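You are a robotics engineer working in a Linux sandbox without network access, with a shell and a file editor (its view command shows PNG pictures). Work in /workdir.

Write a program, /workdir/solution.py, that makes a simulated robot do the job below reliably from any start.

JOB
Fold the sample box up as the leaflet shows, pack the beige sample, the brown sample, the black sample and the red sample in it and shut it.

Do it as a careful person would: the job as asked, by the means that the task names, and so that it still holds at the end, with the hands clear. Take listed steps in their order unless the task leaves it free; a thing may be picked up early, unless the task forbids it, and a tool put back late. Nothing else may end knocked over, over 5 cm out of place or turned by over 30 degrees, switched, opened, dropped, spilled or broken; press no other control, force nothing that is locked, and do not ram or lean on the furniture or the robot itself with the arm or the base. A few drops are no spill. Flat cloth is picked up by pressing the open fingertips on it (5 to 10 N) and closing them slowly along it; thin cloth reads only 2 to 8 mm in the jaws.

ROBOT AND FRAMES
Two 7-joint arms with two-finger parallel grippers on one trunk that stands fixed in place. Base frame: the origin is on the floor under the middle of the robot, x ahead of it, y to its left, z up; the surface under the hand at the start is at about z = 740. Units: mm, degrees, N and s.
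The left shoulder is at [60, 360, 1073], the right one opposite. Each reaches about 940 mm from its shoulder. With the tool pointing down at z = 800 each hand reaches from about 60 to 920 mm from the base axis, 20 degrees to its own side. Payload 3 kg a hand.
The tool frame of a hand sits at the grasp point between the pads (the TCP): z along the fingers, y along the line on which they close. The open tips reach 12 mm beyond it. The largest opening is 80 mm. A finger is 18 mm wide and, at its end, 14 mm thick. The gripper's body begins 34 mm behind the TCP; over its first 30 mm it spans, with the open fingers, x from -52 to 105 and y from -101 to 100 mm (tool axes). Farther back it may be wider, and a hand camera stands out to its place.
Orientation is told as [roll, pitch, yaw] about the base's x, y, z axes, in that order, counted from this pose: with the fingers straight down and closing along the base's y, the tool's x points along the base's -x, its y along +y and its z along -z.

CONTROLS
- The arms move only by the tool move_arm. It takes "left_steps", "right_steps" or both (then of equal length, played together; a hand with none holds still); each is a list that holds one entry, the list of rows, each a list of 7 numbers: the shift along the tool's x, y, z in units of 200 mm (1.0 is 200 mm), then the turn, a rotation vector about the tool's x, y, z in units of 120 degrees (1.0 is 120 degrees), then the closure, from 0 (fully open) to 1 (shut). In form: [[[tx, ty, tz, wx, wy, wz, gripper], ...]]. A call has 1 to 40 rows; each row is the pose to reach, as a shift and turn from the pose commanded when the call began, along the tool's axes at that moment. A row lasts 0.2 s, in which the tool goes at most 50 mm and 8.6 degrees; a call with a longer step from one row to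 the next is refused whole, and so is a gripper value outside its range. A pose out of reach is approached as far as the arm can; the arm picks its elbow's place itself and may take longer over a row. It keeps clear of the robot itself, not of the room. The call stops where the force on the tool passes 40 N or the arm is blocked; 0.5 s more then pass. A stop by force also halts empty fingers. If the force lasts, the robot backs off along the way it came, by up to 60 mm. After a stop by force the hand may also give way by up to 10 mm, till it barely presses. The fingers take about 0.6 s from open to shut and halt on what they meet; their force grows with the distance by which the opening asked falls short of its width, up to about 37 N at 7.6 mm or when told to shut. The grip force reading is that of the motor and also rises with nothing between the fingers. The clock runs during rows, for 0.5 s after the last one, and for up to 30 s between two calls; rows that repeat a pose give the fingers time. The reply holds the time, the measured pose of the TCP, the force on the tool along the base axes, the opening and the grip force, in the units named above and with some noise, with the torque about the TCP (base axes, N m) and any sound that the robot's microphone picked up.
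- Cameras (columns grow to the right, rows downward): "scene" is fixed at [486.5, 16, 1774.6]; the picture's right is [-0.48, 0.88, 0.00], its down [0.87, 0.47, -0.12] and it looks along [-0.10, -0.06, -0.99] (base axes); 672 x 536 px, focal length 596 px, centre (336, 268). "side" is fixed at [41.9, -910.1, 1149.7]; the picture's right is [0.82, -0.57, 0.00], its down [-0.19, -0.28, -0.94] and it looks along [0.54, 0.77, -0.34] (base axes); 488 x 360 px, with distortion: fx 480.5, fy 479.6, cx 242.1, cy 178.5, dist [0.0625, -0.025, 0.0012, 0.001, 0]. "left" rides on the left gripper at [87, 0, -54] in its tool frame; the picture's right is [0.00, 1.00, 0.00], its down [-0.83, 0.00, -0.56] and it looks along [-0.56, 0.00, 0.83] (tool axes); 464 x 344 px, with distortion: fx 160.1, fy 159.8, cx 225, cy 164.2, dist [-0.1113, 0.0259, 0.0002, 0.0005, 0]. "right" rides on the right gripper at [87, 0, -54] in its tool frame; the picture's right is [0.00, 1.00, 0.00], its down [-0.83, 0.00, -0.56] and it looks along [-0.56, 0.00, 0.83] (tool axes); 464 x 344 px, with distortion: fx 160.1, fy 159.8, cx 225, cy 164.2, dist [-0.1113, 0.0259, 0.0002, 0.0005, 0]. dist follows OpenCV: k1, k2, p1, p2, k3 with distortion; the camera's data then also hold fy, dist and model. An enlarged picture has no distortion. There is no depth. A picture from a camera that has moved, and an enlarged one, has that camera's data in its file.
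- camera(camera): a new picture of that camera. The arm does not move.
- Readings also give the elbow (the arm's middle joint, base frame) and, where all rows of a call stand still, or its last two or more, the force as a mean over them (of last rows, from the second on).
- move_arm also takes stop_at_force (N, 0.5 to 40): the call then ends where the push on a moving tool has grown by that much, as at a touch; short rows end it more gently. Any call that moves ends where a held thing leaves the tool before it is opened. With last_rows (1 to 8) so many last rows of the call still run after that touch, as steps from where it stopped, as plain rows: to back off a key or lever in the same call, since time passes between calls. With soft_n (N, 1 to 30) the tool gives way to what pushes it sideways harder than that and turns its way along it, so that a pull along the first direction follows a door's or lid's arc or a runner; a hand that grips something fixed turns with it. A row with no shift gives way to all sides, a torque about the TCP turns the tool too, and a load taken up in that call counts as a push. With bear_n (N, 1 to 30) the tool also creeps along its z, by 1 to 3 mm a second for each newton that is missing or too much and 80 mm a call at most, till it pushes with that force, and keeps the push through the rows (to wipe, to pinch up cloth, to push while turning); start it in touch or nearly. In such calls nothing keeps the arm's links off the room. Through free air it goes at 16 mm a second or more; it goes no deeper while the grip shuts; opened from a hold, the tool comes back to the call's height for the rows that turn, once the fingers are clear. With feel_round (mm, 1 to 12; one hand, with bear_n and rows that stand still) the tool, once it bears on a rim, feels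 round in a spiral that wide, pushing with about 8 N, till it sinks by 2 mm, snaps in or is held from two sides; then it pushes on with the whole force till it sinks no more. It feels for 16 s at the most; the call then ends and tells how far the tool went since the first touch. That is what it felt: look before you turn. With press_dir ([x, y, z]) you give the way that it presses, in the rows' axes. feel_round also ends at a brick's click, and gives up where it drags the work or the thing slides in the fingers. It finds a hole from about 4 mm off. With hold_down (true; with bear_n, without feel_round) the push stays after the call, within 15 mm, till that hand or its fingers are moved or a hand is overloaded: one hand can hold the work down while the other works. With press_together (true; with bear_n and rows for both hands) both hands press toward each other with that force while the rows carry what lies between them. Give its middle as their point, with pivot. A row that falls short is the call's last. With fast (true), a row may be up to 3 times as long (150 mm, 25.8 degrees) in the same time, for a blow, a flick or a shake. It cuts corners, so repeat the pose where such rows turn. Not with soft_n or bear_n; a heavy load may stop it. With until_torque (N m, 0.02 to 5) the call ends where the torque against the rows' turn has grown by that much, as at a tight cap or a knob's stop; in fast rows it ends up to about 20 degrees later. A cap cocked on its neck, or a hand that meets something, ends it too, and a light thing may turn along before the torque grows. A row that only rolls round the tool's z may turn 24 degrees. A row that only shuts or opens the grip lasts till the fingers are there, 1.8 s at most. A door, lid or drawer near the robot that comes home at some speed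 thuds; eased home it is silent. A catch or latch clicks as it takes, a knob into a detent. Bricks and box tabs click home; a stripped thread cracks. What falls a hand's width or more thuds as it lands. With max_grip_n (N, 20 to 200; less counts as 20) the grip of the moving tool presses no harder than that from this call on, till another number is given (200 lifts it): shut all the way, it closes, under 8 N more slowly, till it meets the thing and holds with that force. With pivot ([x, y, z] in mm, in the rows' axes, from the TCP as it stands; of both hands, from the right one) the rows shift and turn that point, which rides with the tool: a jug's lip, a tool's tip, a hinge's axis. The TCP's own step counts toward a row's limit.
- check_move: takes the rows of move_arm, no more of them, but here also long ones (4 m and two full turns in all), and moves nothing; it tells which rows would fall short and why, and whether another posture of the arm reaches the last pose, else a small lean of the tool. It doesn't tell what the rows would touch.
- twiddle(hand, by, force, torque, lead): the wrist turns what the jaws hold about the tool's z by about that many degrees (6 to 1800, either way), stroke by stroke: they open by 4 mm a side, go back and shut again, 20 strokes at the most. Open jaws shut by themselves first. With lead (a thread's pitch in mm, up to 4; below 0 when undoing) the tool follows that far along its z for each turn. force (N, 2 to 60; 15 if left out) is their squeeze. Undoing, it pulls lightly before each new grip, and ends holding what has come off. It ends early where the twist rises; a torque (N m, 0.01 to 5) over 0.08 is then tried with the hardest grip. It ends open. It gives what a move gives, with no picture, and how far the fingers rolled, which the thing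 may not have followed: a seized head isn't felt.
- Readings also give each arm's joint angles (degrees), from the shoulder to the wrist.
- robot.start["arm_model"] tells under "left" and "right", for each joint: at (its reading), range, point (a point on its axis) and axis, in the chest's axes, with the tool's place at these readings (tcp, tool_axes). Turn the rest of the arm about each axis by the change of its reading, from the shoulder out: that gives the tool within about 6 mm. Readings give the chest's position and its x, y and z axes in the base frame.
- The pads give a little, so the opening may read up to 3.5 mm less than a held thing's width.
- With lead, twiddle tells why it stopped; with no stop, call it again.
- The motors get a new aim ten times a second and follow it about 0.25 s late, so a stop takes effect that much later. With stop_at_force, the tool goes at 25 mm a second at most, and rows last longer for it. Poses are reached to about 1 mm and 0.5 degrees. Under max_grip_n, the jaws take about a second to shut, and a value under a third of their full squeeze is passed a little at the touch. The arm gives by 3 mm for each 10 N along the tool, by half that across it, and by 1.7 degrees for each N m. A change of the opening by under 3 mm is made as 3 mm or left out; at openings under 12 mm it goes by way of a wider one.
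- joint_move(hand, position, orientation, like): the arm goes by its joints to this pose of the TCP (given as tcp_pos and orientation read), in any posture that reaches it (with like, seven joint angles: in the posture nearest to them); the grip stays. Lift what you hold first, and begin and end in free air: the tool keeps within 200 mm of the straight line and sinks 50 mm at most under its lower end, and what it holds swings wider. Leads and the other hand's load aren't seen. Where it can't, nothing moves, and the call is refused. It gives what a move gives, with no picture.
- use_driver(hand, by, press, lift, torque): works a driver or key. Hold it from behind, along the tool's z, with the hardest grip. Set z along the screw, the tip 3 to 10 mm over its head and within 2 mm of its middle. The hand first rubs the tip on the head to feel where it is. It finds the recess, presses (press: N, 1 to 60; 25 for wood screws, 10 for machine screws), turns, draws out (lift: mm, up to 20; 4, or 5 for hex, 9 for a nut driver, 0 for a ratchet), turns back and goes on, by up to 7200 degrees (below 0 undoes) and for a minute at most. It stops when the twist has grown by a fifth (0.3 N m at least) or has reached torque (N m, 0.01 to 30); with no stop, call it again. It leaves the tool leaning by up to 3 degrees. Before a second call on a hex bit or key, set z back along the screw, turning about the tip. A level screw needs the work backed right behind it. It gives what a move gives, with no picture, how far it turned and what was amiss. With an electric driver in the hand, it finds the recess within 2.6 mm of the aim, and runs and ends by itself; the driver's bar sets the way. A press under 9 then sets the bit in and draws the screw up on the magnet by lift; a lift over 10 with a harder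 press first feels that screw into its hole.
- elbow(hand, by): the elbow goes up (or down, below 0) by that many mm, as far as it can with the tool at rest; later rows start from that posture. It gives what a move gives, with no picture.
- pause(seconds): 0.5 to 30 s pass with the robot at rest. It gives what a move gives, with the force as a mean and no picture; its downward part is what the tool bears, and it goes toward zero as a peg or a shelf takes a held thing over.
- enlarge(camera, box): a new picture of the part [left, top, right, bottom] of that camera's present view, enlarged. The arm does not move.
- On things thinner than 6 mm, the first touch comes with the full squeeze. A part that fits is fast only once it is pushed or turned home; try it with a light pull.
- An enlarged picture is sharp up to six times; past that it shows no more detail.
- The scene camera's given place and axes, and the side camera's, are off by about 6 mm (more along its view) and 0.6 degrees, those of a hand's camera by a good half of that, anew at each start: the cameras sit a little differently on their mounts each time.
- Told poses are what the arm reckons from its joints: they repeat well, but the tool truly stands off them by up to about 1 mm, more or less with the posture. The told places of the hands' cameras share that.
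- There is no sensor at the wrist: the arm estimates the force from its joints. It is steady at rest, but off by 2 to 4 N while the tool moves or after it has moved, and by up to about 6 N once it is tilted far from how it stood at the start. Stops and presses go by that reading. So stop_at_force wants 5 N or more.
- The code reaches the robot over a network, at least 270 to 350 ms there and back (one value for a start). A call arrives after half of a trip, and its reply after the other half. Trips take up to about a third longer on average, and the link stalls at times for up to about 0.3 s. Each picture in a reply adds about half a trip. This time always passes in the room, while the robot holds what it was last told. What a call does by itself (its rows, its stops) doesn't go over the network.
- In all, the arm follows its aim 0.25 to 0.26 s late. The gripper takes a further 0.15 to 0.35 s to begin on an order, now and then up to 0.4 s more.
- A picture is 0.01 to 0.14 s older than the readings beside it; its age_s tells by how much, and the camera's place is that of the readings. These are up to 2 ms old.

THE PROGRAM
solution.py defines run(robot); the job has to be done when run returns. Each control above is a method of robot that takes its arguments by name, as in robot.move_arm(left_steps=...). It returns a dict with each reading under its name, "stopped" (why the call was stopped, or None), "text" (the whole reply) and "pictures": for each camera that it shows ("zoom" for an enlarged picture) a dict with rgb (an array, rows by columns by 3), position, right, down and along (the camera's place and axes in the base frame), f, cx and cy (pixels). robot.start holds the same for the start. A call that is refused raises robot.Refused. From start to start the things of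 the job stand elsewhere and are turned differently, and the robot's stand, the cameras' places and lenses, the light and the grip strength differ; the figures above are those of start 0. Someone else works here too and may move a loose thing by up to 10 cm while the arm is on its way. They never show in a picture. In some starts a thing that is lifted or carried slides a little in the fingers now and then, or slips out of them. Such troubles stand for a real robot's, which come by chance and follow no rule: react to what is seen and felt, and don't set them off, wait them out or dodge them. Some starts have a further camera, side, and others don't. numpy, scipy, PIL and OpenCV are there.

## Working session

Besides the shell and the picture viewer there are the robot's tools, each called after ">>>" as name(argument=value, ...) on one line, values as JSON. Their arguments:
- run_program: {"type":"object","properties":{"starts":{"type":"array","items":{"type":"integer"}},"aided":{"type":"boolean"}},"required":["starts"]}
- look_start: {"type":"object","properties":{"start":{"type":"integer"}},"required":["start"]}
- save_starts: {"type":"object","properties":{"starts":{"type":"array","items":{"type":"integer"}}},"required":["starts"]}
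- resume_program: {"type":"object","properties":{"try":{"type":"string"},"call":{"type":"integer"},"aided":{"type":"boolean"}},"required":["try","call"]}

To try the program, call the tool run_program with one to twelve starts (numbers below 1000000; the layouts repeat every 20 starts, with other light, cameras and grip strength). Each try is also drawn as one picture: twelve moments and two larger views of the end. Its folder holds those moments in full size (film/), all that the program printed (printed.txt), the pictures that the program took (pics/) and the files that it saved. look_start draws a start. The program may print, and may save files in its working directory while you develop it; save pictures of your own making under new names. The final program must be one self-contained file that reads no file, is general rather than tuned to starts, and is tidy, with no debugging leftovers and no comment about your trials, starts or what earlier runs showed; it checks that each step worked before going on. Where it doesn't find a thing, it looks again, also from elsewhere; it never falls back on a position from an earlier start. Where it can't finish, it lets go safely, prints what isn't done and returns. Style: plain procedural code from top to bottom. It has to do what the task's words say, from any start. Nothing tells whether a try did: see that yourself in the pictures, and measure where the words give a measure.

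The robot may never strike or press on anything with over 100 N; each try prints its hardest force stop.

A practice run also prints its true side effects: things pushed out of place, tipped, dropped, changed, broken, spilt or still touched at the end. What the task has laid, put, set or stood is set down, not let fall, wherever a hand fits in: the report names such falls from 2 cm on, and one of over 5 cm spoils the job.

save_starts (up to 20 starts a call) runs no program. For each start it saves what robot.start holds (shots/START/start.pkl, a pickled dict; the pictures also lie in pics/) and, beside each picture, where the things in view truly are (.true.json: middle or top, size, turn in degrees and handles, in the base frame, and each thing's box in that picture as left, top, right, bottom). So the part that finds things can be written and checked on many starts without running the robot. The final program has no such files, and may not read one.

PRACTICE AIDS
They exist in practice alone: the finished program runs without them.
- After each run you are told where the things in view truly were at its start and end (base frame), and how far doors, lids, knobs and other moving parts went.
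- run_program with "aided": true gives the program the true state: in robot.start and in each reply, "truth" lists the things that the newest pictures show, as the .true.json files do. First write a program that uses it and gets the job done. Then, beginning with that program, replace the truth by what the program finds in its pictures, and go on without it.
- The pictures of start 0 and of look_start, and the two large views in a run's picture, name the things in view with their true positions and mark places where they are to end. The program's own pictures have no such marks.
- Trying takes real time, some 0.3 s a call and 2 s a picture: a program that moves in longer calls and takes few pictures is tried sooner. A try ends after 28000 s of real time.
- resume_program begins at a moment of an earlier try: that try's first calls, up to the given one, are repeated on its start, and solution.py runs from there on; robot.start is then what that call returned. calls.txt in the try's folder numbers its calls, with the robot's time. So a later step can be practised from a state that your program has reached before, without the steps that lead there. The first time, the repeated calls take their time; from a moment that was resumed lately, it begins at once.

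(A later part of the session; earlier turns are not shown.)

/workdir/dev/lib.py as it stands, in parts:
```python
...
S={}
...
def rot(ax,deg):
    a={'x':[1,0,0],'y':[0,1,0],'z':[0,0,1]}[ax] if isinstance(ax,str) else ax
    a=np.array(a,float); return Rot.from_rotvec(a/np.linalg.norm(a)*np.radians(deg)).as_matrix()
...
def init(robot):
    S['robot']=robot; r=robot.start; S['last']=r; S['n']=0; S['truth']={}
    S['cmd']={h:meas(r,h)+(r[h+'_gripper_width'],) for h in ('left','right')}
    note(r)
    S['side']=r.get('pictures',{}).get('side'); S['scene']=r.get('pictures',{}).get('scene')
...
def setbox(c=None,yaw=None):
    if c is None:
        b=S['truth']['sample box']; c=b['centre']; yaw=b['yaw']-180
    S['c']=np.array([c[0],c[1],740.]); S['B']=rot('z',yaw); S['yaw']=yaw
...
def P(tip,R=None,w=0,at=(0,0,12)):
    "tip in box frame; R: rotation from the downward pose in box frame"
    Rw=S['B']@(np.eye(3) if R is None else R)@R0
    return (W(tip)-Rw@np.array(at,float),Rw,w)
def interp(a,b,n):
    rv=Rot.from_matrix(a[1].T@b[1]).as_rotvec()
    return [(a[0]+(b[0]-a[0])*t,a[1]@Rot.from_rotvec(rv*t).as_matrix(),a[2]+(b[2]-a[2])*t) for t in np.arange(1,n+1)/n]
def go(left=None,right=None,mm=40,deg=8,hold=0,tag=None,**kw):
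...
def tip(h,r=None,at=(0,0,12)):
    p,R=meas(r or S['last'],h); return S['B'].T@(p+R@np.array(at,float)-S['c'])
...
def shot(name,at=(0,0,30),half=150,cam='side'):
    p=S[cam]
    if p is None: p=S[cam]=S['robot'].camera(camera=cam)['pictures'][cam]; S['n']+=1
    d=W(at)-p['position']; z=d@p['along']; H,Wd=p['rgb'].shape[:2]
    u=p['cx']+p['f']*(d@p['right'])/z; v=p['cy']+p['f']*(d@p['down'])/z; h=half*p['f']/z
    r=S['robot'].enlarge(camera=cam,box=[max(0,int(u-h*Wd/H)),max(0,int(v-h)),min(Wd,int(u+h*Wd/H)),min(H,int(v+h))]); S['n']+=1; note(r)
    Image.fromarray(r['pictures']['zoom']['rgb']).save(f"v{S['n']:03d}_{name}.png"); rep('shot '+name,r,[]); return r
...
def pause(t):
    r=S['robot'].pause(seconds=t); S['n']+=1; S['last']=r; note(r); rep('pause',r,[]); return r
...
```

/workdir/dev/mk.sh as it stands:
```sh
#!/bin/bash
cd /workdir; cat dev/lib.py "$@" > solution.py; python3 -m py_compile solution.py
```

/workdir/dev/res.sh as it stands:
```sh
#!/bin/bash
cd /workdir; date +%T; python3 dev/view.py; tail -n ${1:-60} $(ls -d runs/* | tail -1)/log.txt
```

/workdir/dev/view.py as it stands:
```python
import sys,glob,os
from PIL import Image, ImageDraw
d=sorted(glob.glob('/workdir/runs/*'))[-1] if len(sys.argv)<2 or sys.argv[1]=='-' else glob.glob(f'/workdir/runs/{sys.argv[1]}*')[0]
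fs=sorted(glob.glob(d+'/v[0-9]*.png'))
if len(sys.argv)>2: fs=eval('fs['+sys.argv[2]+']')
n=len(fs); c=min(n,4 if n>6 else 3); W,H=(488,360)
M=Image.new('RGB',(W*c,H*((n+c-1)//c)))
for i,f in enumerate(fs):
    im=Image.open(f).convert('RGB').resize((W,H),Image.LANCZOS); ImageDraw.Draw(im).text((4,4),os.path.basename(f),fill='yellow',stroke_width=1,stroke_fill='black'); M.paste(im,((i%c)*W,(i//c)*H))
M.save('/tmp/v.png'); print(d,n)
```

View /tmp/tops.png

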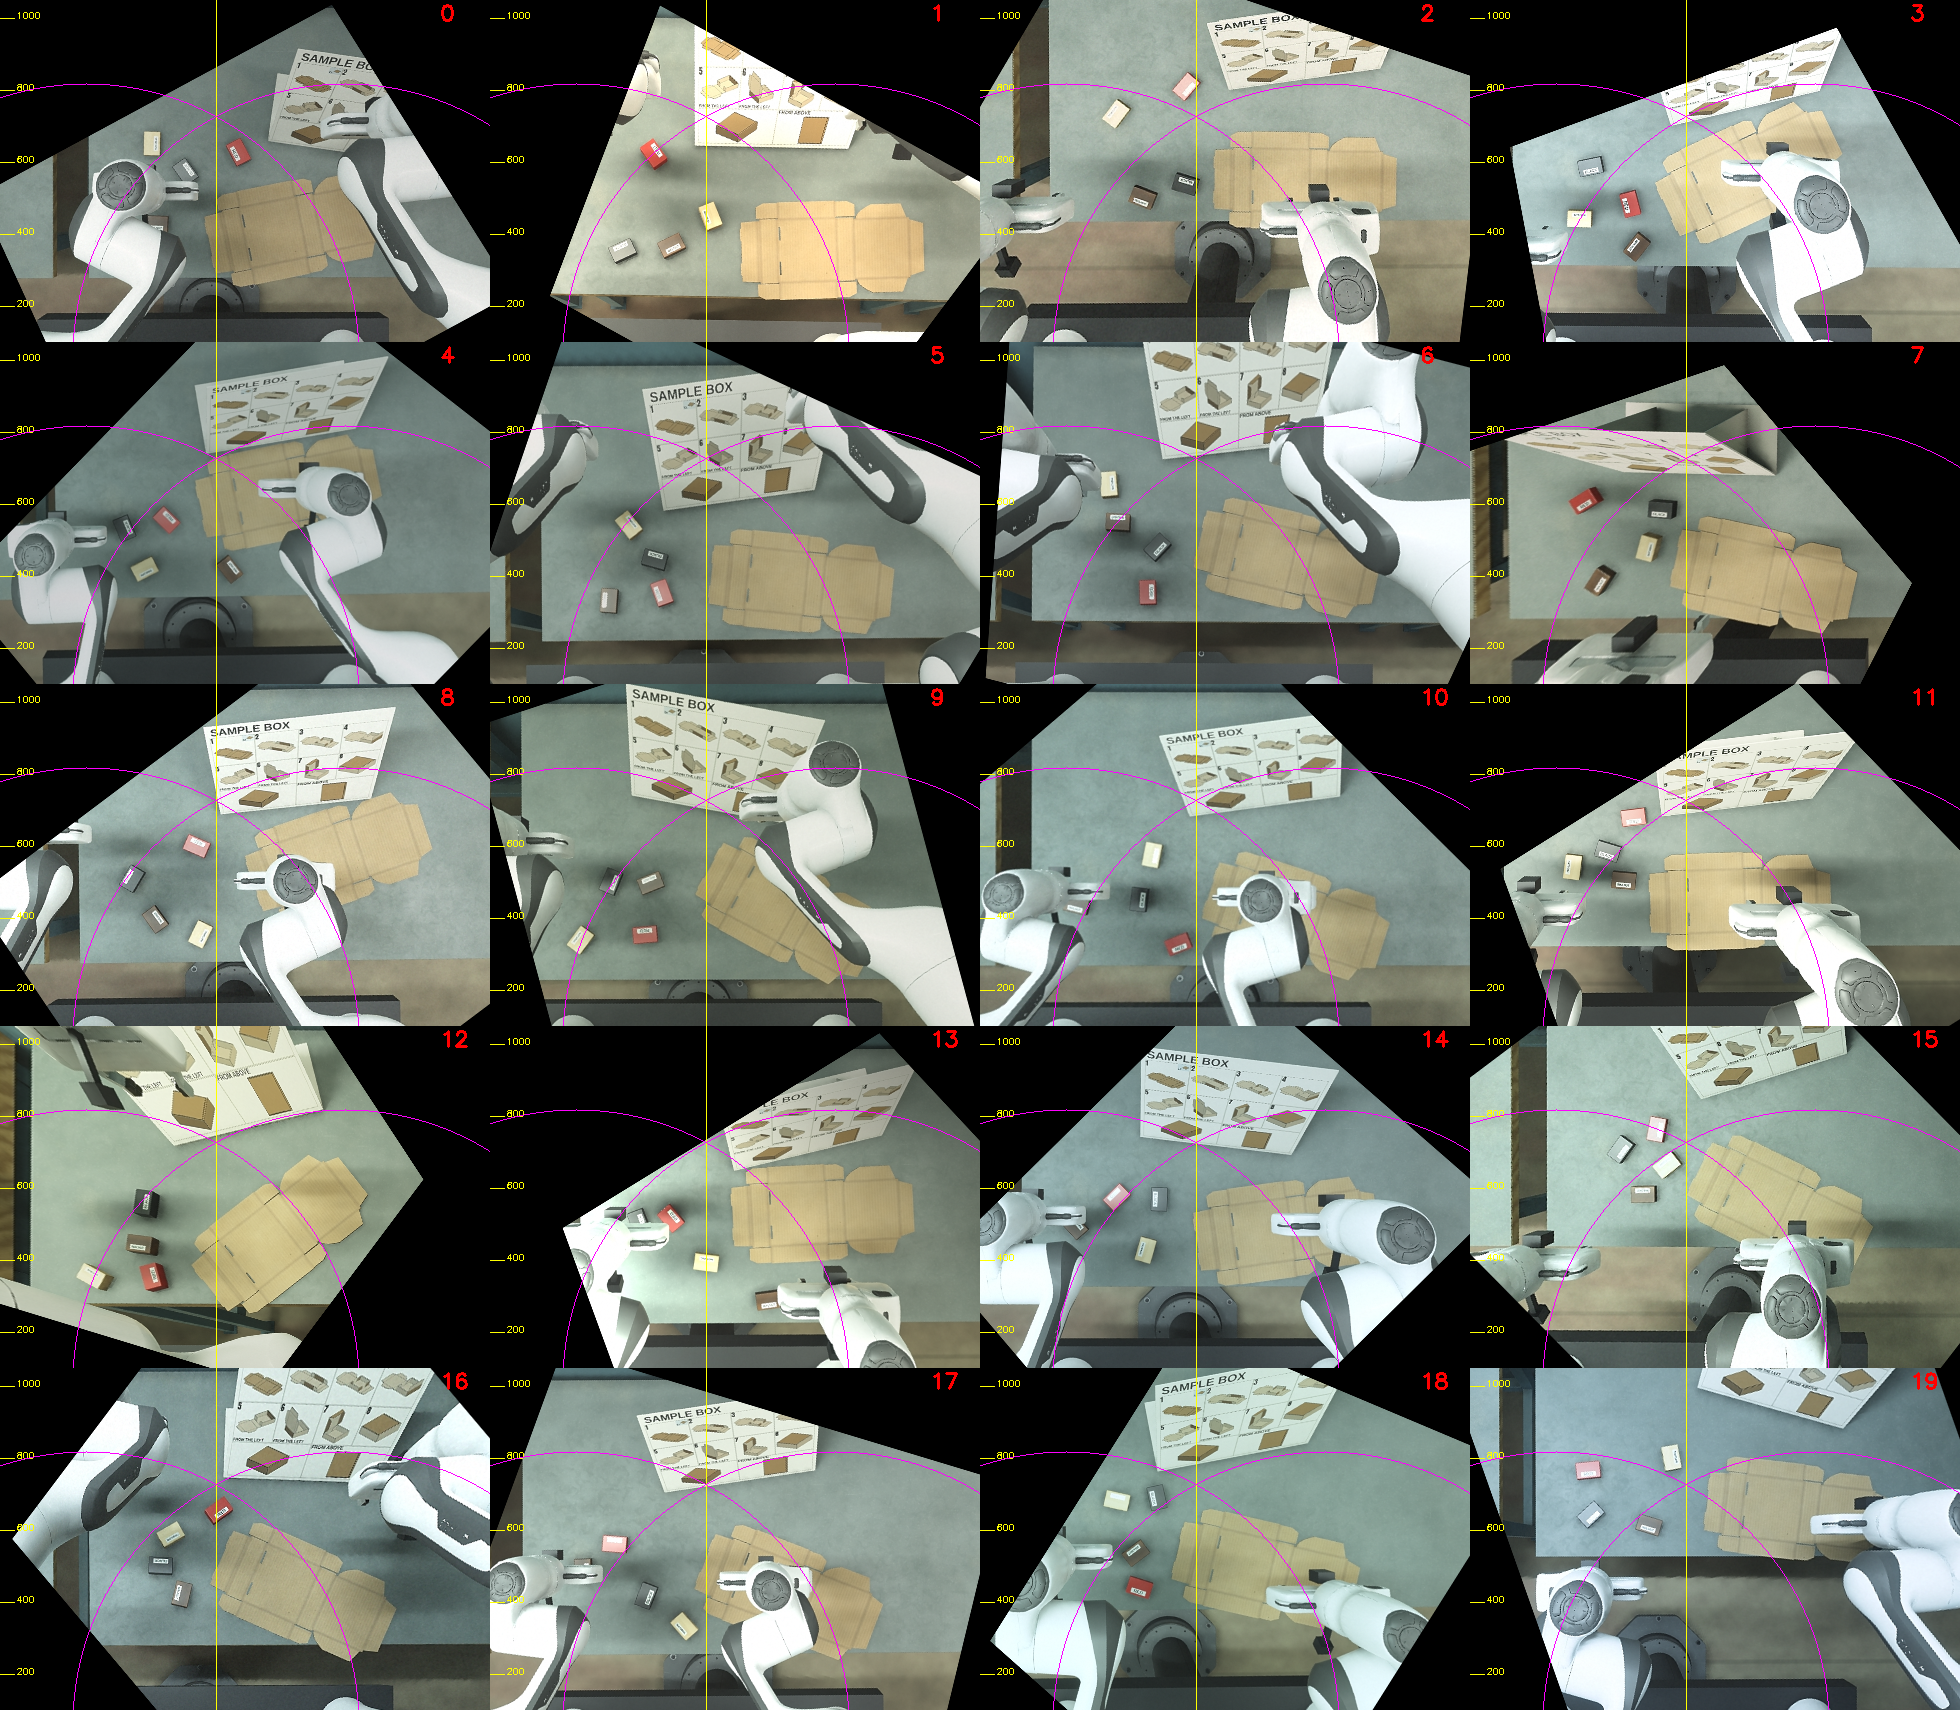

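```bash
cd /workdir; cat >> dev/lib.py <<'E'
def press(h,n):
    "hold down vertically"
    p,R,w=S['cmd'][h]
    return go(**{h:(p,R,w)},hold=3,bear_n=n,hold_down=True,press_dir=[float(v) for v in R.T@np.array([0,0,-1.])],tag='bear')
def sind(a): return np.sin(np.radians(a))
def cosd(a): return np.cos(np.radians(a))
E
cat > dev/e1.py <<'E'
def run(robot):
    init(robot); setbox()
    RR=rot('z',180); RL=rot('y',-20)
    go(left=P([-40,0,150],RL,60),right=P([190,0,150],rot('z',90)),tag='above')
    go(right=P([190,0,150],rot('z',179),40),tag='above')
    go(left=P([-40,0,12],RL,60),right=P([150,0,6],RR,40),tag='down')
    go(left=P([-40,0,-5],RL,60),mm=2,stop_at_force=6,tag='touchL')
    press('left',22)
    go(right=P([150,0,-5],RR,40),mm=2,stop_at_force=5,tag='touchR')
    z=tip('right')[2]
    go(right=P([135,0,z],RR,40),mm=1.5,stop_at_force=5,tag='edge')
    x=tip('right')[0]
    way=[]
    for a in range(0,70,5):
        r=47-np.interp(a,[0,20,50,70],[6,6,2,3])
        way.append(P([x-47+r*cosd(a),0,z+r*sind(a)],RR,40))
    go(right=way[:5],mm=10,tag='20')
    go(right=way[5:9],mm=10,tag='40')
    go(right=way[9:],mm=10,tag='65')
    shot('60',(100,0,20),100)
    for a in (80,95,110,125):
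        h=30 if a<100 else 25
        go(right=P([x-47+h/np.tan(np.radians(a))+1,0,z+h],RR,40),mm=5,hold=2,tag=f'a{a}')
        go(right=P([x-47+min(50,47*cosd(a-40))+6,0,z+h],RR,40),mm=10,hold=2,tag=f'rel{a}')
    pause(5); pause(20)
    shot('end',(100,0,20),100)
E
dev/mk.sh dev/e1.py
```

```text
(no output)
```

>>> run_program(starts=[17], aided=true)

```text
start 17: the program ran to its end; ended at 70 s after 22 calls; force stops 0; side effects: sample box is still touched; picture: runs/009_start17/film.png
truly, at the start (base frame, mm): sample box middle [467.0, -171.0, 741.0], turned 159.0 degrees; sample middle [358.0, 53.0, 749.0], turned -139.0 degrees; sample box inside top [467.0, -173.0, 743.0], turned 159.0 degrees; sample middle [510.0, 329.0, 749.0], turned 1.0 degrees; sample middle [441.0, 157.0, 749.0], turned -22.0 degrees; sample middle [583.0, 243.0, 749.0], turned 85.0 degrees; sample box left side middle [570.0, -212.0, 741.0], turned to 0.0 degrees (shut 90.0, open 0.0); sample box front wall middle [506.0, -73.0, 741.0], turned to -0.0 degrees (shut 90.0, open 0.0); sample box wall top middle [516.0, -48.0, 741.0], turned to -0.0 degrees (shut 90.0, open 0.0); sample box left front ear middle [609.0, -111.0, 741.0], turned to -0.0 degrees (shut 90.0, open 0.0); sample box back wall middle [429.0, -269.0, 741.0], turned to -0.0 degrees (shut 90.0, open 0.0); sample box inner wall middle [525.0, -24.0, 741.0], turned to 0.0 degrees (shut 90.0, open 0.0); sample box right side middle [365.0, -131.0, 741.0], turned to 0.0 degrees (shut 90.0, open 0.0); sample box left back ear middle [532.0, -309.0, 741.0], turned to 0.0 degrees (shut 90.0, open 0.0); sample box right front ear middle [404.0, -31.0, 741.0], turned to -0.0 degrees (shut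 90.0, open 0.0); sample box right back ear middle [327.0, -229.0, 741.0], turned to 0.0 degrees (shut 90.0, open 0.0)
truly, at the end (base frame, mm): sample box middle [468.0, -173.0, 741.0], turned 159.0 degrees; sample middle [358.0, 53.0, 749.0], turned -139.0 degrees; sample box inside top [467.0, -174.0, 743.0], turned 159.0 degrees; sample middle [510.0, 329.0, 749.0], turned 1.0 degrees; sample middle [441.0, 157.0, 749.0], turned -22.0 degrees; sample middle [583.0, 243.0, 749.0], turned 85.0 degrees; sample box left side middle [570.0, -213.0, 745.0], turned to 9.6 degrees (shut 90.0, open 0.0); sample box right side middle [365.0, -133.0, 742.0], turned to 0.1 degrees (shut 90.0, open 0.0); sample box left front ear middle [609.0, -113.0, 745.0], turned to -0.0 degrees (shut 90.0, open 0.0); sample box left back ear middle [531.0, -310.0, 745.0], turned to 0.0 degrees (shut 90.0, open 0.0); sample box back wall middle [429.0, -271.0, 741.0], turned to 0.1 degrees (shut 90.0, open 0.0); sample box front wall middle [506.0, -75.0, 742.0], turned to 0.0 degrees (shut 90.0, open 0.0); sample box right back ear middle [327.0, -230.0, 742.0], turned to 0.1 degrees (shut 90.0, open 0.0); sample box right front ear middle [404.0, -33.0, 742.0], turned to 0.0 degrees (shut 90.0, open 0.0); sample box wall top middle [516.0, -50.0, 742.0], turned to -0.0 degrees (shut 90.0, open 0.0); sample box inner wall middle [526.0, -25.0, 742.0], turned to -0.0 degrees (shut 90.0, open 0.0)
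truly, parts that move: sample box left side turns from 90 (shut) to 0 (open) degrees: 0 at the start, 0 to 18.2 on the way, 9.6 at the end; sample box front wall turns from 90 (shut) to 0 (open) degrees: -0 at the start, -0 to -0 on the way, 0 at the end; sample box wall top turns from 90 (shut) to 0 (open) degrees: -0 at the start, -0 to -0 on the way, -0 at the end; sample box left front ear turns from 90 (shut) to 0 (open) degrees: -0 at the start, -0 to -0 on the way, -0 at the end; sample box back wall turns from 90 (shut) to 0 (open) degrees: -0 at the start, -0 to 0.1 on the way, 0.1 at the end; sample box inner wall turns from 90 (shut) to 0 (open) degrees: 0 at the start, 0 to 0 on the way, -0 at the end; sample box right side turns from 90 (shut) to 0 (open) degrees: 0 at the start, 0 to 0.1 on the way, 0.1 at the end; sample box left back ear turns from 90 (shut) to 0 (open) degrees: 0 at the start, 0 to 0 on the way, 0 at the end
```

```bash
/workdir/dev/res.sh
```

```text
22:08:23
/workdir/runs/009_start17 2
[1] above 3.8 L tip[-39.    1.5 151.2] err[1.  1.5 1.2] F[-0.  -1.4 -1.6] w59.8 R tip[190.    0.6 150.6] err[-0.   0.6  0.6] F[-1.4 -0.6 -0.2] w0.0 |   box[0. 0. 1.] dy0 tilt0 | 
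[2] above 7.2 R tip[190.    0.3 150.4] err[-0.1  0.3  0.4] F[-0.6 -3.8 -0.8] w40.5 |   box[0. 0. 1.] dy0 tilt0 | 
[3] down 9.5 L tip[-40.    0.2  12.9] err[0.  0.2 0.9] F[ 0.6 -1.4 -2.5] w59.8 R tip[150.5  -0.2   6.1] err[ 0.5 -0.2  0.1] F[0.7 0.5 0.4] w40.5 |   box[0. 0. 1.] dy0 tilt0 | 
[4] touchL 11.5 L tip[-40.   -0.5   6.2] err[0. 0. 0.] F[-0.8 -1.7 -0.7] w59.8 |   box[0. 0. 1.] dy0 tilt0 | stopped in row 6 (left hand): the force on the tool changed by as much as was asked; the c
[5] bear 13.1 L tip[-39.5  -0.7   5.8] err[0. 0. 0.] F[-5.9  2.5 21. ] w59.8 |   box[ 1.3 -0.6  1. ] dy0 tilt0 | 
[6] touchR 15.1 R tip[150.3   0.2   0.2] err[0. 0. 0.] F[-1.  -0.9 -0.2] w40.5 |   box[ 1.3 -0.6  1. ] dy0 tilt0 | stopped in row 6 (right hand): the force on the tool changed by as much as was asked; the 
[7] edge 17.6 R tip[143.1  -0.4   0.1] err[0. 0. 0.] F[-0.3 -1.3 -0.8] w40.5 |   box[ 1.3 -0.6  1. ] dy0 tilt0 | stopped in row 9 (right hand): the force on the tool changed by as much as was asked; the 
[8] 20 19.4 R tip[139.9  -0.8  15.2] err[ 5.3 -0.8  1. ] F[13.7 -0.9 -0.7] w40.5 | sF=18  box[ 0.4 -0.9  1. ] dy0 tilt0 | 
[9] 40 21.2 R tip[128.8   0.1  27.9] err[-0.7  0.1 -0.4] F[-1.2 -2.1 -0.9] w40.5 | sF=10  box[ 0.4 -0.9  1. ] dy0 tilt0 | 
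[10] 65 23.0 R tip[114.7  -0.1  40.3] err[-0.  -0.1 -0. ] F[-0.  -1.1 -0.5] w40.5 | sF=10  box[ 0.4 -0.9  1. ] dy0 tilt0 | 
[11] shot 60  | sF=10  box[ 0.4 -0.9  1. ] dy0 tilt0 | 
[12] a80 25.5 R tip[101.9  -0.4  30. ] err[-0.4 -0.4 -0.2] F[ 0.8 -2.3 -0.1] w40.5 | sF=10  box[ 0.4 -0.9  1. ] dy0 tilt0 | 
[13] rel80 27.5 R tip[138.   -0.2  29.6] err[-0.1 -0.1 -0.6] F[-0.8  0.5 -0.1] w40.5 | sF=10  box[ 0.4 -0.9  1. ] dy0 tilt0 | 
[14] a95 30.5 R tip[94.2 -0.  30.1] err[-0.2 -0.  -0.1] F[-0.9 -1.2  0.7] w40.5 | sF=10  box[ 0.4 -0.9  1. ] dy0 tilt0 | 
[15] rel95 32.5 R tip[128.7  -0.6  29.7] err[-0.3 -0.6 -0.5] F[-0.3 -1.1  0.5] w40.5 | sF=10  box[ 0.4 -0.9  1. ] dy0 tilt0 | 
[16] a110 35.8 R tip[87.6  0.2 24.7] err[-0.3  0.2 -0.5] F[-0.9  0.3 -1.9] w40.5 | sF=10  box[ 0.4 -0.9  1. ] dy0 tilt0 | 
[17] rel110 37.8 R tip[118.   -0.2  24.9] err[-0.1 -0.2 -0.3] F[-1.3 -1.6 -0.4] w40.5 | sF=10  box[ 0.4 -0.9  1. ] dy0 tilt0 | 
[18] a125 40.9 R tip[79.6 -0.6 24.9] err[ 0.1 -0.6 -0.3] F[-0.5 -2.2  0.6] w40.5 | sF=10  box[ 0.4 -0.9  1. ] dy0 tilt0 | 
[19] rel125 42.6 R tip[106.2   0.1  25.2] err[ 0.1  0.1 -0. ] F[-0.7  1.   0.6] w40.5 | sF=10  box[ 0.4 -0.9  1. ] dy0 tilt0 | 
[20] pause 48.4 | sF=10  box[ 0.7 -1.9  1. ] dy0 tilt0 | 
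[21] pause 69.2 | sF=10  box[ 1.7 -1.5  1. ] dy0 tilt0 | 
[22] shot end  | sF=10  box[ 1.7 -1.5  1. ] dy0 tilt0 | 
```

View /tmp/v.png

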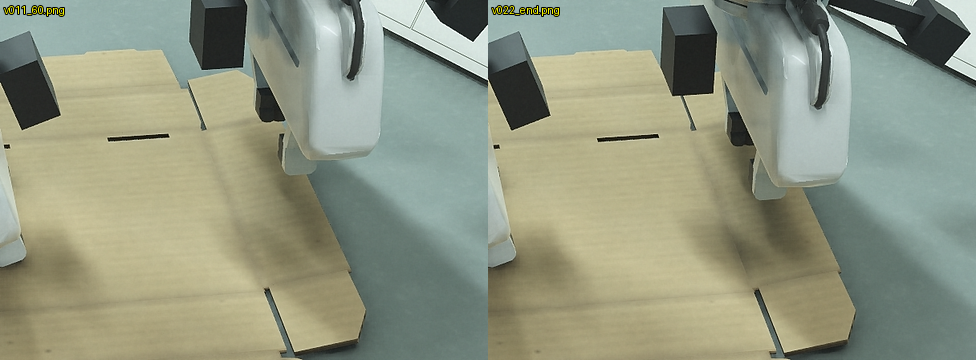

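```bash
cd /workdir; cat > dev/e1.py <<'E'
def run(robot):
    init(robot); setbox()
    RR=rot('z',180)
    go(right=[P([150,0,35],RR,40),P([150,0,1],RR,40)],tag='down')
    x=142.5;z=0
    way=[]
    for a in range(10,70,5):
        r=47-np.interp(a,[0,20,50,70],[3,3,1,2])
        way.append(P([x-47+r*cosd(a),0,z+r*sind(a)-7],RR,40))
    go(right=way[:5],mm=10,hold=2,tag='30')
    go(right=way[5:9],mm=10,hold=2,tag='50')
    go(right=way[9:],mm=10,hold=2,tag='65')
    for a in (80,95,110,125):
        h=30 if a<100 else 25
        go(right=P([x-47+h/np.tan(np.radians(a))+1,0,z+h],RR,40),mm=10,hold=2,tag=f'a{a}')
        go(right=P([x-47+min(50,47*cosd(a-40))+6,0,z+h],RR,40),mm=10,hold=2,tag=f'rel{a}')
    pause(5)
    shot('end',(100,0,20),100)
E
dev/mk.sh dev/e1.py
```

```text
(no output)
```

>>> resume_program(try="009_start17", call=10, aided=true)

```text
start 17: the program ran to its end; ended at 54 s after 15 calls; force stops 0; side effects: sample box is still touched; sample box left side is still touched; picture: runs/010_start17/film.png
truly, at the start (base frame, mm): sample box middle [467.0, -171.0, 741.0], turned 159.0 degrees; sample middle [358.0, 53.0, 749.0], turned -139.0 degrees; sample box inside top [467.0, -173.0, 743.0], turned 159.0 degrees; sample middle [510.0, 329.0, 749.0], turned 1.0 degrees; sample middle [441.0, 157.0, 749.0], turned -22.0 degrees; sample middle [583.0, 243.0, 749.0], turned 85.0 degrees; sample box left side middle [570.0, -212.0, 741.0], turned to 0.0 degrees (shut 90.0, open 0.0); sample box front wall middle [506.0, -73.0, 741.0], turned to -0.0 degrees (shut 90.0, open 0.0); sample box wall top middle [516.0, -48.0, 741.0], turned to -0.0 degrees (shut 90.0, open 0.0); sample box left front ear middle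 [609.0, -111.0, 741.0], turned to -0.0 degrees (shut 90.0, open 0.0); sample box back wall middle [429.0, -269.0, 741.0], turned to -0.0 degrees (shut 90.0, open 0.0); sample box inner wall middle [525.0, -24.0, 741.0], turned to 0.0 degrees (shut 90.0, open 0.0); sample box right side middle [365.0, -131.0, 741.0], turned to 0.0 degrees (shut 90.0, open 0.0); sample box left back ear middle [532.0, -309.0, 741.0], turned to 0.0 degrees (shut 90.0, open 0.0); sample box right front ear middle [404.0, -31.0, 741.0], turned to -0.0 degrees (shut 90.0, open 0.0); sample box right back ear middle [327.0, -229.0, 741.0], turned to 0.0 degrees (shut 90.0, open 0.0)
truly, at the end (base frame, mm): sample box middle [467.0, -172.0, 741.0], turned 159.0 degrees; sample middle [358.0, 53.0, 749.0], turned -139.0 degrees; sample box inside top [467.0, -174.0, 743.0], turned 159.0 degrees; sample middle [510.0, 329.0, 749.0], turned 1.0 degrees; sample middle [441.0, 157.0, 749.0], turned -22.0 degrees; sample middle [583.0, 243.0, 749.0], turned 85.0 degrees; sample box left side middle [552.0, -205.0, 765.0], turned to 80.2 degrees (shut 90.0, open 0.0); sample box right side middle [365.0, -132.0, 741.0], turned to 0.1 degrees (shut 90.0, open 0.0); sample box left back ear middle [513.0, -303.0, 765.0], turned to 0.0 degrees (shut 90.0, open 0.0); sample box left front ear middle [591.0, -105.0, 765.0], turned to -0.0 degrees (shut 90.0, open 0.0); sample box back wall middle [429.0, -271.0, 741.0], turned to 0.1 degrees (shut 90.0, open 0.0); sample box front wall middle [506.0, -74.0, 742.0], turned to 0.0 degrees (shut 90.0, open 0.0); sample box right back ear middle [327.0, -230.0, 742.0], turned to 0.1 degrees (shut 90.0, open 0.0); sample box right front ear middle [404.0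, -32.0, 742.0], turned to 0.0 degrees (shut 90.0, open 0.0); sample box wall top middle [515.0, -49.0, 742.0], turned to -0.0 degrees (shut 90.0, open 0.0); sample box inner wall middle [525.0, -25.0, 742.0], turned to -0.0 degrees (shut 90.0, open 0.0)
truly, parts that move: sample box left side turns from 90 (shut) to 0 (open) degrees: 0 at the start, 0 to 125.2 on the way, 80.2 at the end; sample box front wall turns from 90 (shut) to 0 (open) degrees: -0 at the start, -0 to -0 on the way, 0 at the end; sample box wall top turns from 90 (shut) to 0 (open) degrees: -0 at the start, -0 to -0 on the way, -0 at the end; sample box left front ear turns from 90 (shut) to 0 (open) degrees: -0 at the start, -0 to -0 on the way, -0 at the end; sample box back wall turns from 90 (shut) to 0 (open) degrees: -0 at the start, -0 to 0.1 on the way, 0.1 at the end; sample box inner wall turns from 90 (shut) to 0 (open) degrees: 0 at the start, 0 to 0 on the way, -0 at the end; sample box right side turns from 90 (shut) to 0 (open) degrees: 0 at the start, 0 to 0.1 on the way, 0.1 at the end; sample box left back ear turns from 90 (shut) to 0 (open) degrees: 0 at the start, 0 to 0 on the way, 0 at the end
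```

```bash
/workdir/dev/res.sh
```

```text
22:10:57
/workdir/runs/010_start17 1
[1] down 24.3 R tip[150.1   0.6   1.1] err[0.  0.6 0.1] F[-0.2 -1.4 -0.6] w40.5 | sF=10  box[0. 0. 1.] dy0 tilt0 | 
[2] 30 26.7 R tip[137.   -0.5  15.5] err[ 2.8 -0.5  0.2] F[ 4.5  1.3 -1.1] w40.5 | sF=28  box[0. 0. 1.] dy0 tilt0 | 
[3] 50 28.6 R tip[127.5  -0.6  28.8] err[ 2.4 -0.6  0.6] F[ 6.1 -1.9 -0.2] w40.5 | sF=48  box[0. 0. 1.] dy0 tilt0 | 
[4] 65 30.4 R tip[117.9  -0.5  35.6] err[ 3.2 -0.5  1.6] F[ 4.2 -1.1  2.4] w40.5 | sF=63  box[0. 0. 1.] dy0 tilt0 | 
[5] a80 32.0 R tip[104.1  -0.3  31.8] err[ 2.2 -0.3  1.8] F[ 3.6 -1.3  3.5] w40.5 | sF=81  box[0. 0. 1.] dy0 tilt0 | 
[6] rel80 34.0 R tip[137.4   0.   29.7] err[-0.1  0.  -0.3] F[ 0.9 -0.3 -1. ] w40.5 | sF=40  box[0. 0. 1.] dy0 tilt0 | 
[7] a95 36.2 R tip[95.8 -0.2 30.8] err[ 1.9 -0.2  0.8] F[ 4.5 -1.8  1.2] w40.1 | sF=92  box[0. 0. 1.] dy0 tilt0 | 
[8] rel95 38.2 R tip[128.6  -0.3  29.9] err[ 0.1 -0.3 -0.1] F[ 0.7 -0.9  0.1] w40.1 | sF=47  box[0. 0. 1.] dy0 tilt0 | 
[9] a110 40.6 R tip[89.3 -0.  25.7] err[ 1.8 -0.   0.7] F[ 4.3 -2.4  2. ] w40.1 | sF=107  box[0. 0. 1.] dy0 tilt0 | 
[10] rel110 42.7 R tip[117.5  -0.1  24.8] err[-0.  -0.1 -0.2] F[0.2 0.4 1. ] w40.5 | sF=64  box[0. 0. 1.] dy0 tilt0 | 
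[11] a125 45.0 R tip[80.2 -0.3 25.3] err[ 1.1 -0.3  0.3] F[ 4.9 -0.8  0.8] w40.5 | sF=125  box[0. 0. 1.] dy0 tilt0 | 
[12] rel125 46.7 R tip[105.6  -0.1  24.8] err[ 0.1 -0.1 -0.2] F[-0.2 -0.8 -1.3] w40.1 | sF=80  box[0. 0. 1.] dy0 tilt0 | 
[13] pause 52.6 | sF=80  box[0. 0. 1.] dy0 tilt0 | 
[15] shot end  | sF=80  box[0. 0. 1.] dy0 tilt0 | 
```

```bash
cd /workdir; cat > dev/e1.py <<'E'
def run(robot):
    init(robot); setbox()
    RR=rot('z',180)
    x=95.5;z=0
    go(right=P([140,0,25],RR,40),mm=10,hold=2,tag='rel125')
    go(right=P([80,0,25],RR,40),mm=10,tag='125')
    for a,X,h in ((140,70,22),(155,68,14),(165,66,9.5),(175,66,5)):
        go(right=P([X,0,h],RR,40),mm=6,hold=2,tag=f'a{a}')
        go(right=[P([80,0,25],RR,40),P([130,0,25],RR,40)],mm=10,hold=2,tag=f'rel{a}')
        if a==175: break
        go(right=P([80,0,25],RR,40),mm=10,tag='125')
    pause(8)
    go(right=[P([130,0,65],RR,40),P([55,0,65],RR,40),P([55,0,30],RR,40)],tag='inside')
    for X in (90,110,):
        go(right=P([X,0,30],RR,40),mm=6,hold=2,tag=f'back{X}')
        go(right=P([55,0,30],RR,40),mm=10,hold=2,tag=f'rel')
    go(right=[P([115,0,20],RR,40),P([118,0,8],RR,40)],mm=6,hold=2,tag=f'flat')
    go(right=[P([115,0,20],RR,40),P([55,0,30],RR,40)],mm=10,hold=2,tag=f'rel')
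E
dev/mk.sh dev/e1.py
```

```text
(no output)
```

>>> resume_program(try="010_start17", call=22, aided=true)

```text
start 17: the program ran to its end; ended at 102 s after 21 calls; force stops 1, the hardest at 40 N; side effects: sample box right side is still touched; picture: runs/011_start17/film.png
truly, at the start (base frame, mm): sample box middle [467.0, -171.0, 741.0], turned 159.0 degrees; sample middle [358.0, 53.0, 749.0], turned -139.0 degrees; sample box inside top [467.0, -173.0, 743.0], turned 159.0 degrees; sample middle [510.0, 329.0, 749.0], turned 1.0 degrees; sample middle [441.0, 157.0, 749.0], turned -22.0 degrees; sample middle [583.0, 243.0, 749.0], turned 85.0 degrees; sample box left side middle [570.0, -212.0, 741.0], turned to 0.0 degrees (shut 90.0, open 0.0); sample box front wall middle [506.0, -73.0, 741.0], turned to -0.0 degrees (shut 90.0, open 0.0); sample box wall top middle [516.0, -48.0, 741.0], turned to -0.0 degrees (shut 90.0, open 0.0); sample box left front ear middle [609.0, -111.0, 741.0], turned to -0.0 degrees (shut 90.0, open 0.0); sample box back wall middle [429.0, -269.0, 741.0], turned to -0.0 degrees (shut 90.0, open 0.0); sample box inner wall middle [525.0, -24.0, 741.0], turned to 0.0 degrees (shut 90.0, open 0.0); sample box right side middle [365.0, -131.0, 741.0], turned to 0.0 degrees (shut 90.0, open 0.0); sample box left back ear middle [532.0, -309.0, 741.0], turned to 0.0 degrees (shut 90.0, open 0.0); sample box right front ear middle [404.0, -31.0, 741.0], turned to -0.0 degrees (shut 90.0, open 0.0); sample box right back ear middle [327.0, -229.0, 741.0], turned to 0.0 degrees (shut 90.0, open 0.0)
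truly, at the end (base frame, mm): sample box middle [507.0, -186.0, 742.0], turned 156.0 degrees; sample middle [358.0, 53.0, 749.0], turned -139.0 degrees; sample box inside top [506.0, -187.0, 743.0], turned 156.0 degrees; sample middle [510.0, 329.0, 749.0], turned 1.0 degrees; sample middle [441.0, 157.0, 749.0], turned -22.0 degrees; sample middle [583.0, 243.0, 749.0], turned 85.0 degrees; sample box right side middle [406.0, -141.0, 742.0], turned to 0.2 degrees (shut 90.0, open 0.0); sample box left side middle [592.0, -223.0, 764.0], turned to 75.8 degrees (shut 90.0, open 0.0); sample box right back ear middle [364.0, -237.0, 742.0], turned to 0.3 degrees (shut 90.0, open 0.0); sample box back wall middle [465.0, -282.0, 742.0], turned to 0.0 degrees (shut 90.0, open 0.0); sample box front wall middle [549.0, -89.0, 742.0], turned to 0.1 degrees (shut 90.0, open 0.0); sample box right front ear middle [450.0, -43.0, 742.0], turned to 0.0 degrees (shut 90.0, open 0.0); sample box left back ear middle [558.0, -321.0, 762.0], turned to -20.2 degrees (shut 90.0, open 0.0); sample box wall top middle [560.0, -65.0, 742.0], turned to -0.0 degrees (shut 90.0, open 0.0); sample box left front ear middle [642.0, -129.0, 762.0], turned to -18.3 degrees (shut 90.0, open 0.0); sample box inner wall middle [571.0, -40.0, 742.0], turned to -0.0 degrees (shut 90.0, open 0.0)
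truly, parts that move: sample box left side turns from 90 (shut) to 0 (open) degrees: 0 at the start, 0 to 151.8 on the way, 75.8 at the end; sample box front wall turns from 90 (shut) to 0 (open) degrees: -0 at the start, -0 to 0.1 on the way, 0.1 at the end; sample box wall top turns from 90 (shut) to 0 (open) degrees: -0 at the start, -0 to -0 on the way, -0 at the end; sample box left front ear turns from 90 (shut) to 0 (open) degrees: -0 at the start, -44.6 to -0 on the way, -18.3 at the end; sample box back wall turns from 90 (shut) to 0 (open) degrees: -0 at the start, -0 to 0.1 on the way, 0 at the end; sample box inner wall turns from 90 (shut) to 0 (open) degrees: 0 at the start, 0 to 0 on the way, -0 at the end; sample box right side turns from 90 (shut) to 0 (open) degrees: 0 at the start, 0 to 0.2 on the way, 0.2 at the end; sample box left back ear turns from 90 (shut) to 0 (open) degrees: 0 at the start, -44.6 to 0 on the way, -20.2 at the end
```

```bash
/workdir/dev/res.sh; cat /workdir/runs/010*/calls.txt | tr '\n' ';'
```

```text
22:13:41
[1] rel125 48.8 R tip[139.6   0.1  25. ] err[-0.4  0.1  0. ] F[-1.   0.5  0.9] w40.5 | sF=64  box[0. 0. 1.] dy0 tilt0 | 
[2] 125 51.1 R tip[81.3  0.4 25.8] err[1.3 0.3 0.8] F[ 4.3 -2.   1.8] w40.1 | sF=123  box[0. 0. 1.] dy0 tilt0 | 
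[3] a140 53.0 R tip[73.5  0.3 23.5] err[3.4 0.2 1.5] F[ 9.9 -0.2  1.7] w40.5 | sF=137 efF=-5 ebF=-5  box[0. 0. 1.] dy0 tilt0 | 
[4] rel140 55.8 R tip[129.6   0.6  24.9] err[-0.4  0.6 -0.1] F[-2.  -1.8 -0.4] w40.5 | sF=74  box[ 0.4 -0.9  1. ] dy0 tilt0 | 
[5] 125 57.8 R tip[80.3  0.1 26. ] err[0.3 0.1 1. ] F[ 3.9 -0.5  2.4] w40.5 | sF=125  box[ 0.4 -0.9  1. ] dy0 tilt0 | 
[6] a155 59.6 R tip[73.7  0.6 19.9] err[5.6 0.5 5.9] F[13.4 -0.9  9.5] w39.8 | sF=142 efF=-16 ebF=-16  box[ 0.4 -0.9  1. ] dy0 tilt0 | 
[7] rel155 62.4 R tip[129.5   0.6  25.3] err[-0.5  0.6  0.3] F[-1.3 -0.4  0.7] w40.5 | sF=79 efF=-4 ebF=-4  box[ 0.4 -0.9  1. ] dy0 tilt0 | 
[8] 125 64.4 R tip[80.   0.3 25.6] err[-0.1  0.3  0.6] F[ 2.  -1.7  2. ] w40.5 | sF=125 efF=-4 ebF=-4  box[ 0.4 -0.9  1. ] dy0 tilt0 | 
[9] a165 66.4 R tip[72.4  0.5 17.9] err[6.2 0.4 8.4] F[13.9 -2.5 15.8] w40.5 | sF=147 efF=-27 ebF=-27  box[ 0.4 -0.9  1. ] dy0 tilt0 | 
[10] rel165 69.4 R tip[129.6   0.   24.7] err[-0.4  0.  -0.3] F[ 1.  -1.2 -1.2] w40.5 | sF=83 efF=-12 ebF=-12  box[ 0.4 -0.9  1. ] dy0 tilt0 | 
[11] 125 71.4 R tip[80.9  0.3 26. ] err[0.9 0.3 1. ] F[ 3.1 -1.3  0.1] w40.5 | sF=124 efF=-12 ebF=-12  box[ 0.4 -0.9  1. ] dy0 tilt0 | 
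[12] a175 73.7 R tip[71.4  0.7 15.3] err[ 5.3  0.6 10.3] F[10.8 -2.9 21.5] w40.1 | sF=152 efF=-45 ebF=-45  box[ 0.4 -0.9  1. ] dy0 tilt0 | 
[13] rel175 76.6 R tip[129.   -0.1  25.3] err[-1.  -0.1  0.3] F[0.4 0.  0.5] w40.5 | sF=87 efF=-30 ebF=-31  box[ 0.4 -0.9  1. ] dy0 tilt0 | 
[14] pause 85.4 | sF=87 efF=-30 ebF=-31  box[ 0.4 -0.9  1. ] dy0 tilt0 | 
[15] inside 87.1 R tip[59.9 -2.5 53.8] err[0. 0. 0.] F[ 3.3 -5.   5. ] w40.5 | sF=86 efF=-30 ebF=-31  box[0. 0. 2.] dy0 tilt0 | stopped in row 4 (left hand): the force on the tool passed its limit at 40 N (the readings the left wrist leant on something, up to 34 N
[16] back90 88.5 R tip[59.  -0.5 55.4] err[0. 0. 0.] F[-0.2 -1.1  0.5] w40.5 | sF=86 efF=-30 ebF=-31  box[ 0.4 -0.9  2. ] dy0 tilt0 | stopped in row 1 (left hand): the arm was blocked (hand on something outside); the command the left wrist leant on something, up to 16 N
[17] rel 89.4 R tip[59.  -0.5 55.4] err[0. 0. 0.] F[-0.2 -0.8  0.5] w40.5 | sF=86 efF=-30 ebF=-31  box[ 0.4 -0.9  2. ] dy0 tilt0 | stopped in row 1 (left hand): the arm was blocked (hand on something outside); the command
[18] back110 92.6 R tip[109.5  -0.5  30. ] err[-0.5 -0.5  0. ] F[-2.3 -1.9 -0.3] w40.5 | sF=76 efF=-18 ebF=-20  box[27.5  0.9  2. ] dy-2 tilt0 | 
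[19] rel 95.2 R tip[55.2 -0.7 30.2] err[ 0.2 -0.7  0.2] F[-0.2  0.2 -1.1] w40.5 | sF=76 efF=-19 ebF=-20  box[27.5  0.9  2. ] dy-2 tilt0 | 
[20] flat 99.3 R tip[117.7  -0.3   7.9] err[-0.3 -0.2 -0.1] F[-1.4 -1.   1.2] w40.5 | sF=76 efF=-18 ebF=-20  box[42.4  1.3  2. ] dy-3 tilt0 | 
[21] rel 102.2 R tip[54.5 -0.3 30.4] err[-0.5 -0.3  0.4] F[-1.3 -0.9 -0.4] w40.5 | sF=76 efF=-18 ebF=-20  box[42.4  1.3  2. ] dy-3 tilt0 | 
1 3.8 s move_arm;2 7.2 s move_arm;3 9.5 s move_arm;4 11.5 s move_arm;5 13.1 s move_arm;6 15.1 s move_arm;7 17.6 s move_arm;8 19.4 s move_arm;9 21.2 s move_arm;10 23.0 s move_arm;11 24.3 s move_arm;12 26.7 s move_arm;13 28.6 s move_arm;14 30.4 s move_arm;15 32.0 s move_arm;16 34.0 s move_arm;17 36.2 s move_arm;18 38.2 s move_arm;19 40.6 s move_arm;20 42.7 s move_arm;21 45.0 s move_arm;22 46.7 s move_arm;23 52.6 s pause;24 52.8 s camera;25 53.3 s enlarge;Traceback (most recent call last):
  File "/workdir/dev/view.py", line 7, in <module>
    M=Image.new('RGB',(W*c,H*((n+c-1)//c)))
                              ~~~~~~~^^~
ZeroDivisionError: integer division or modulo by zero
```

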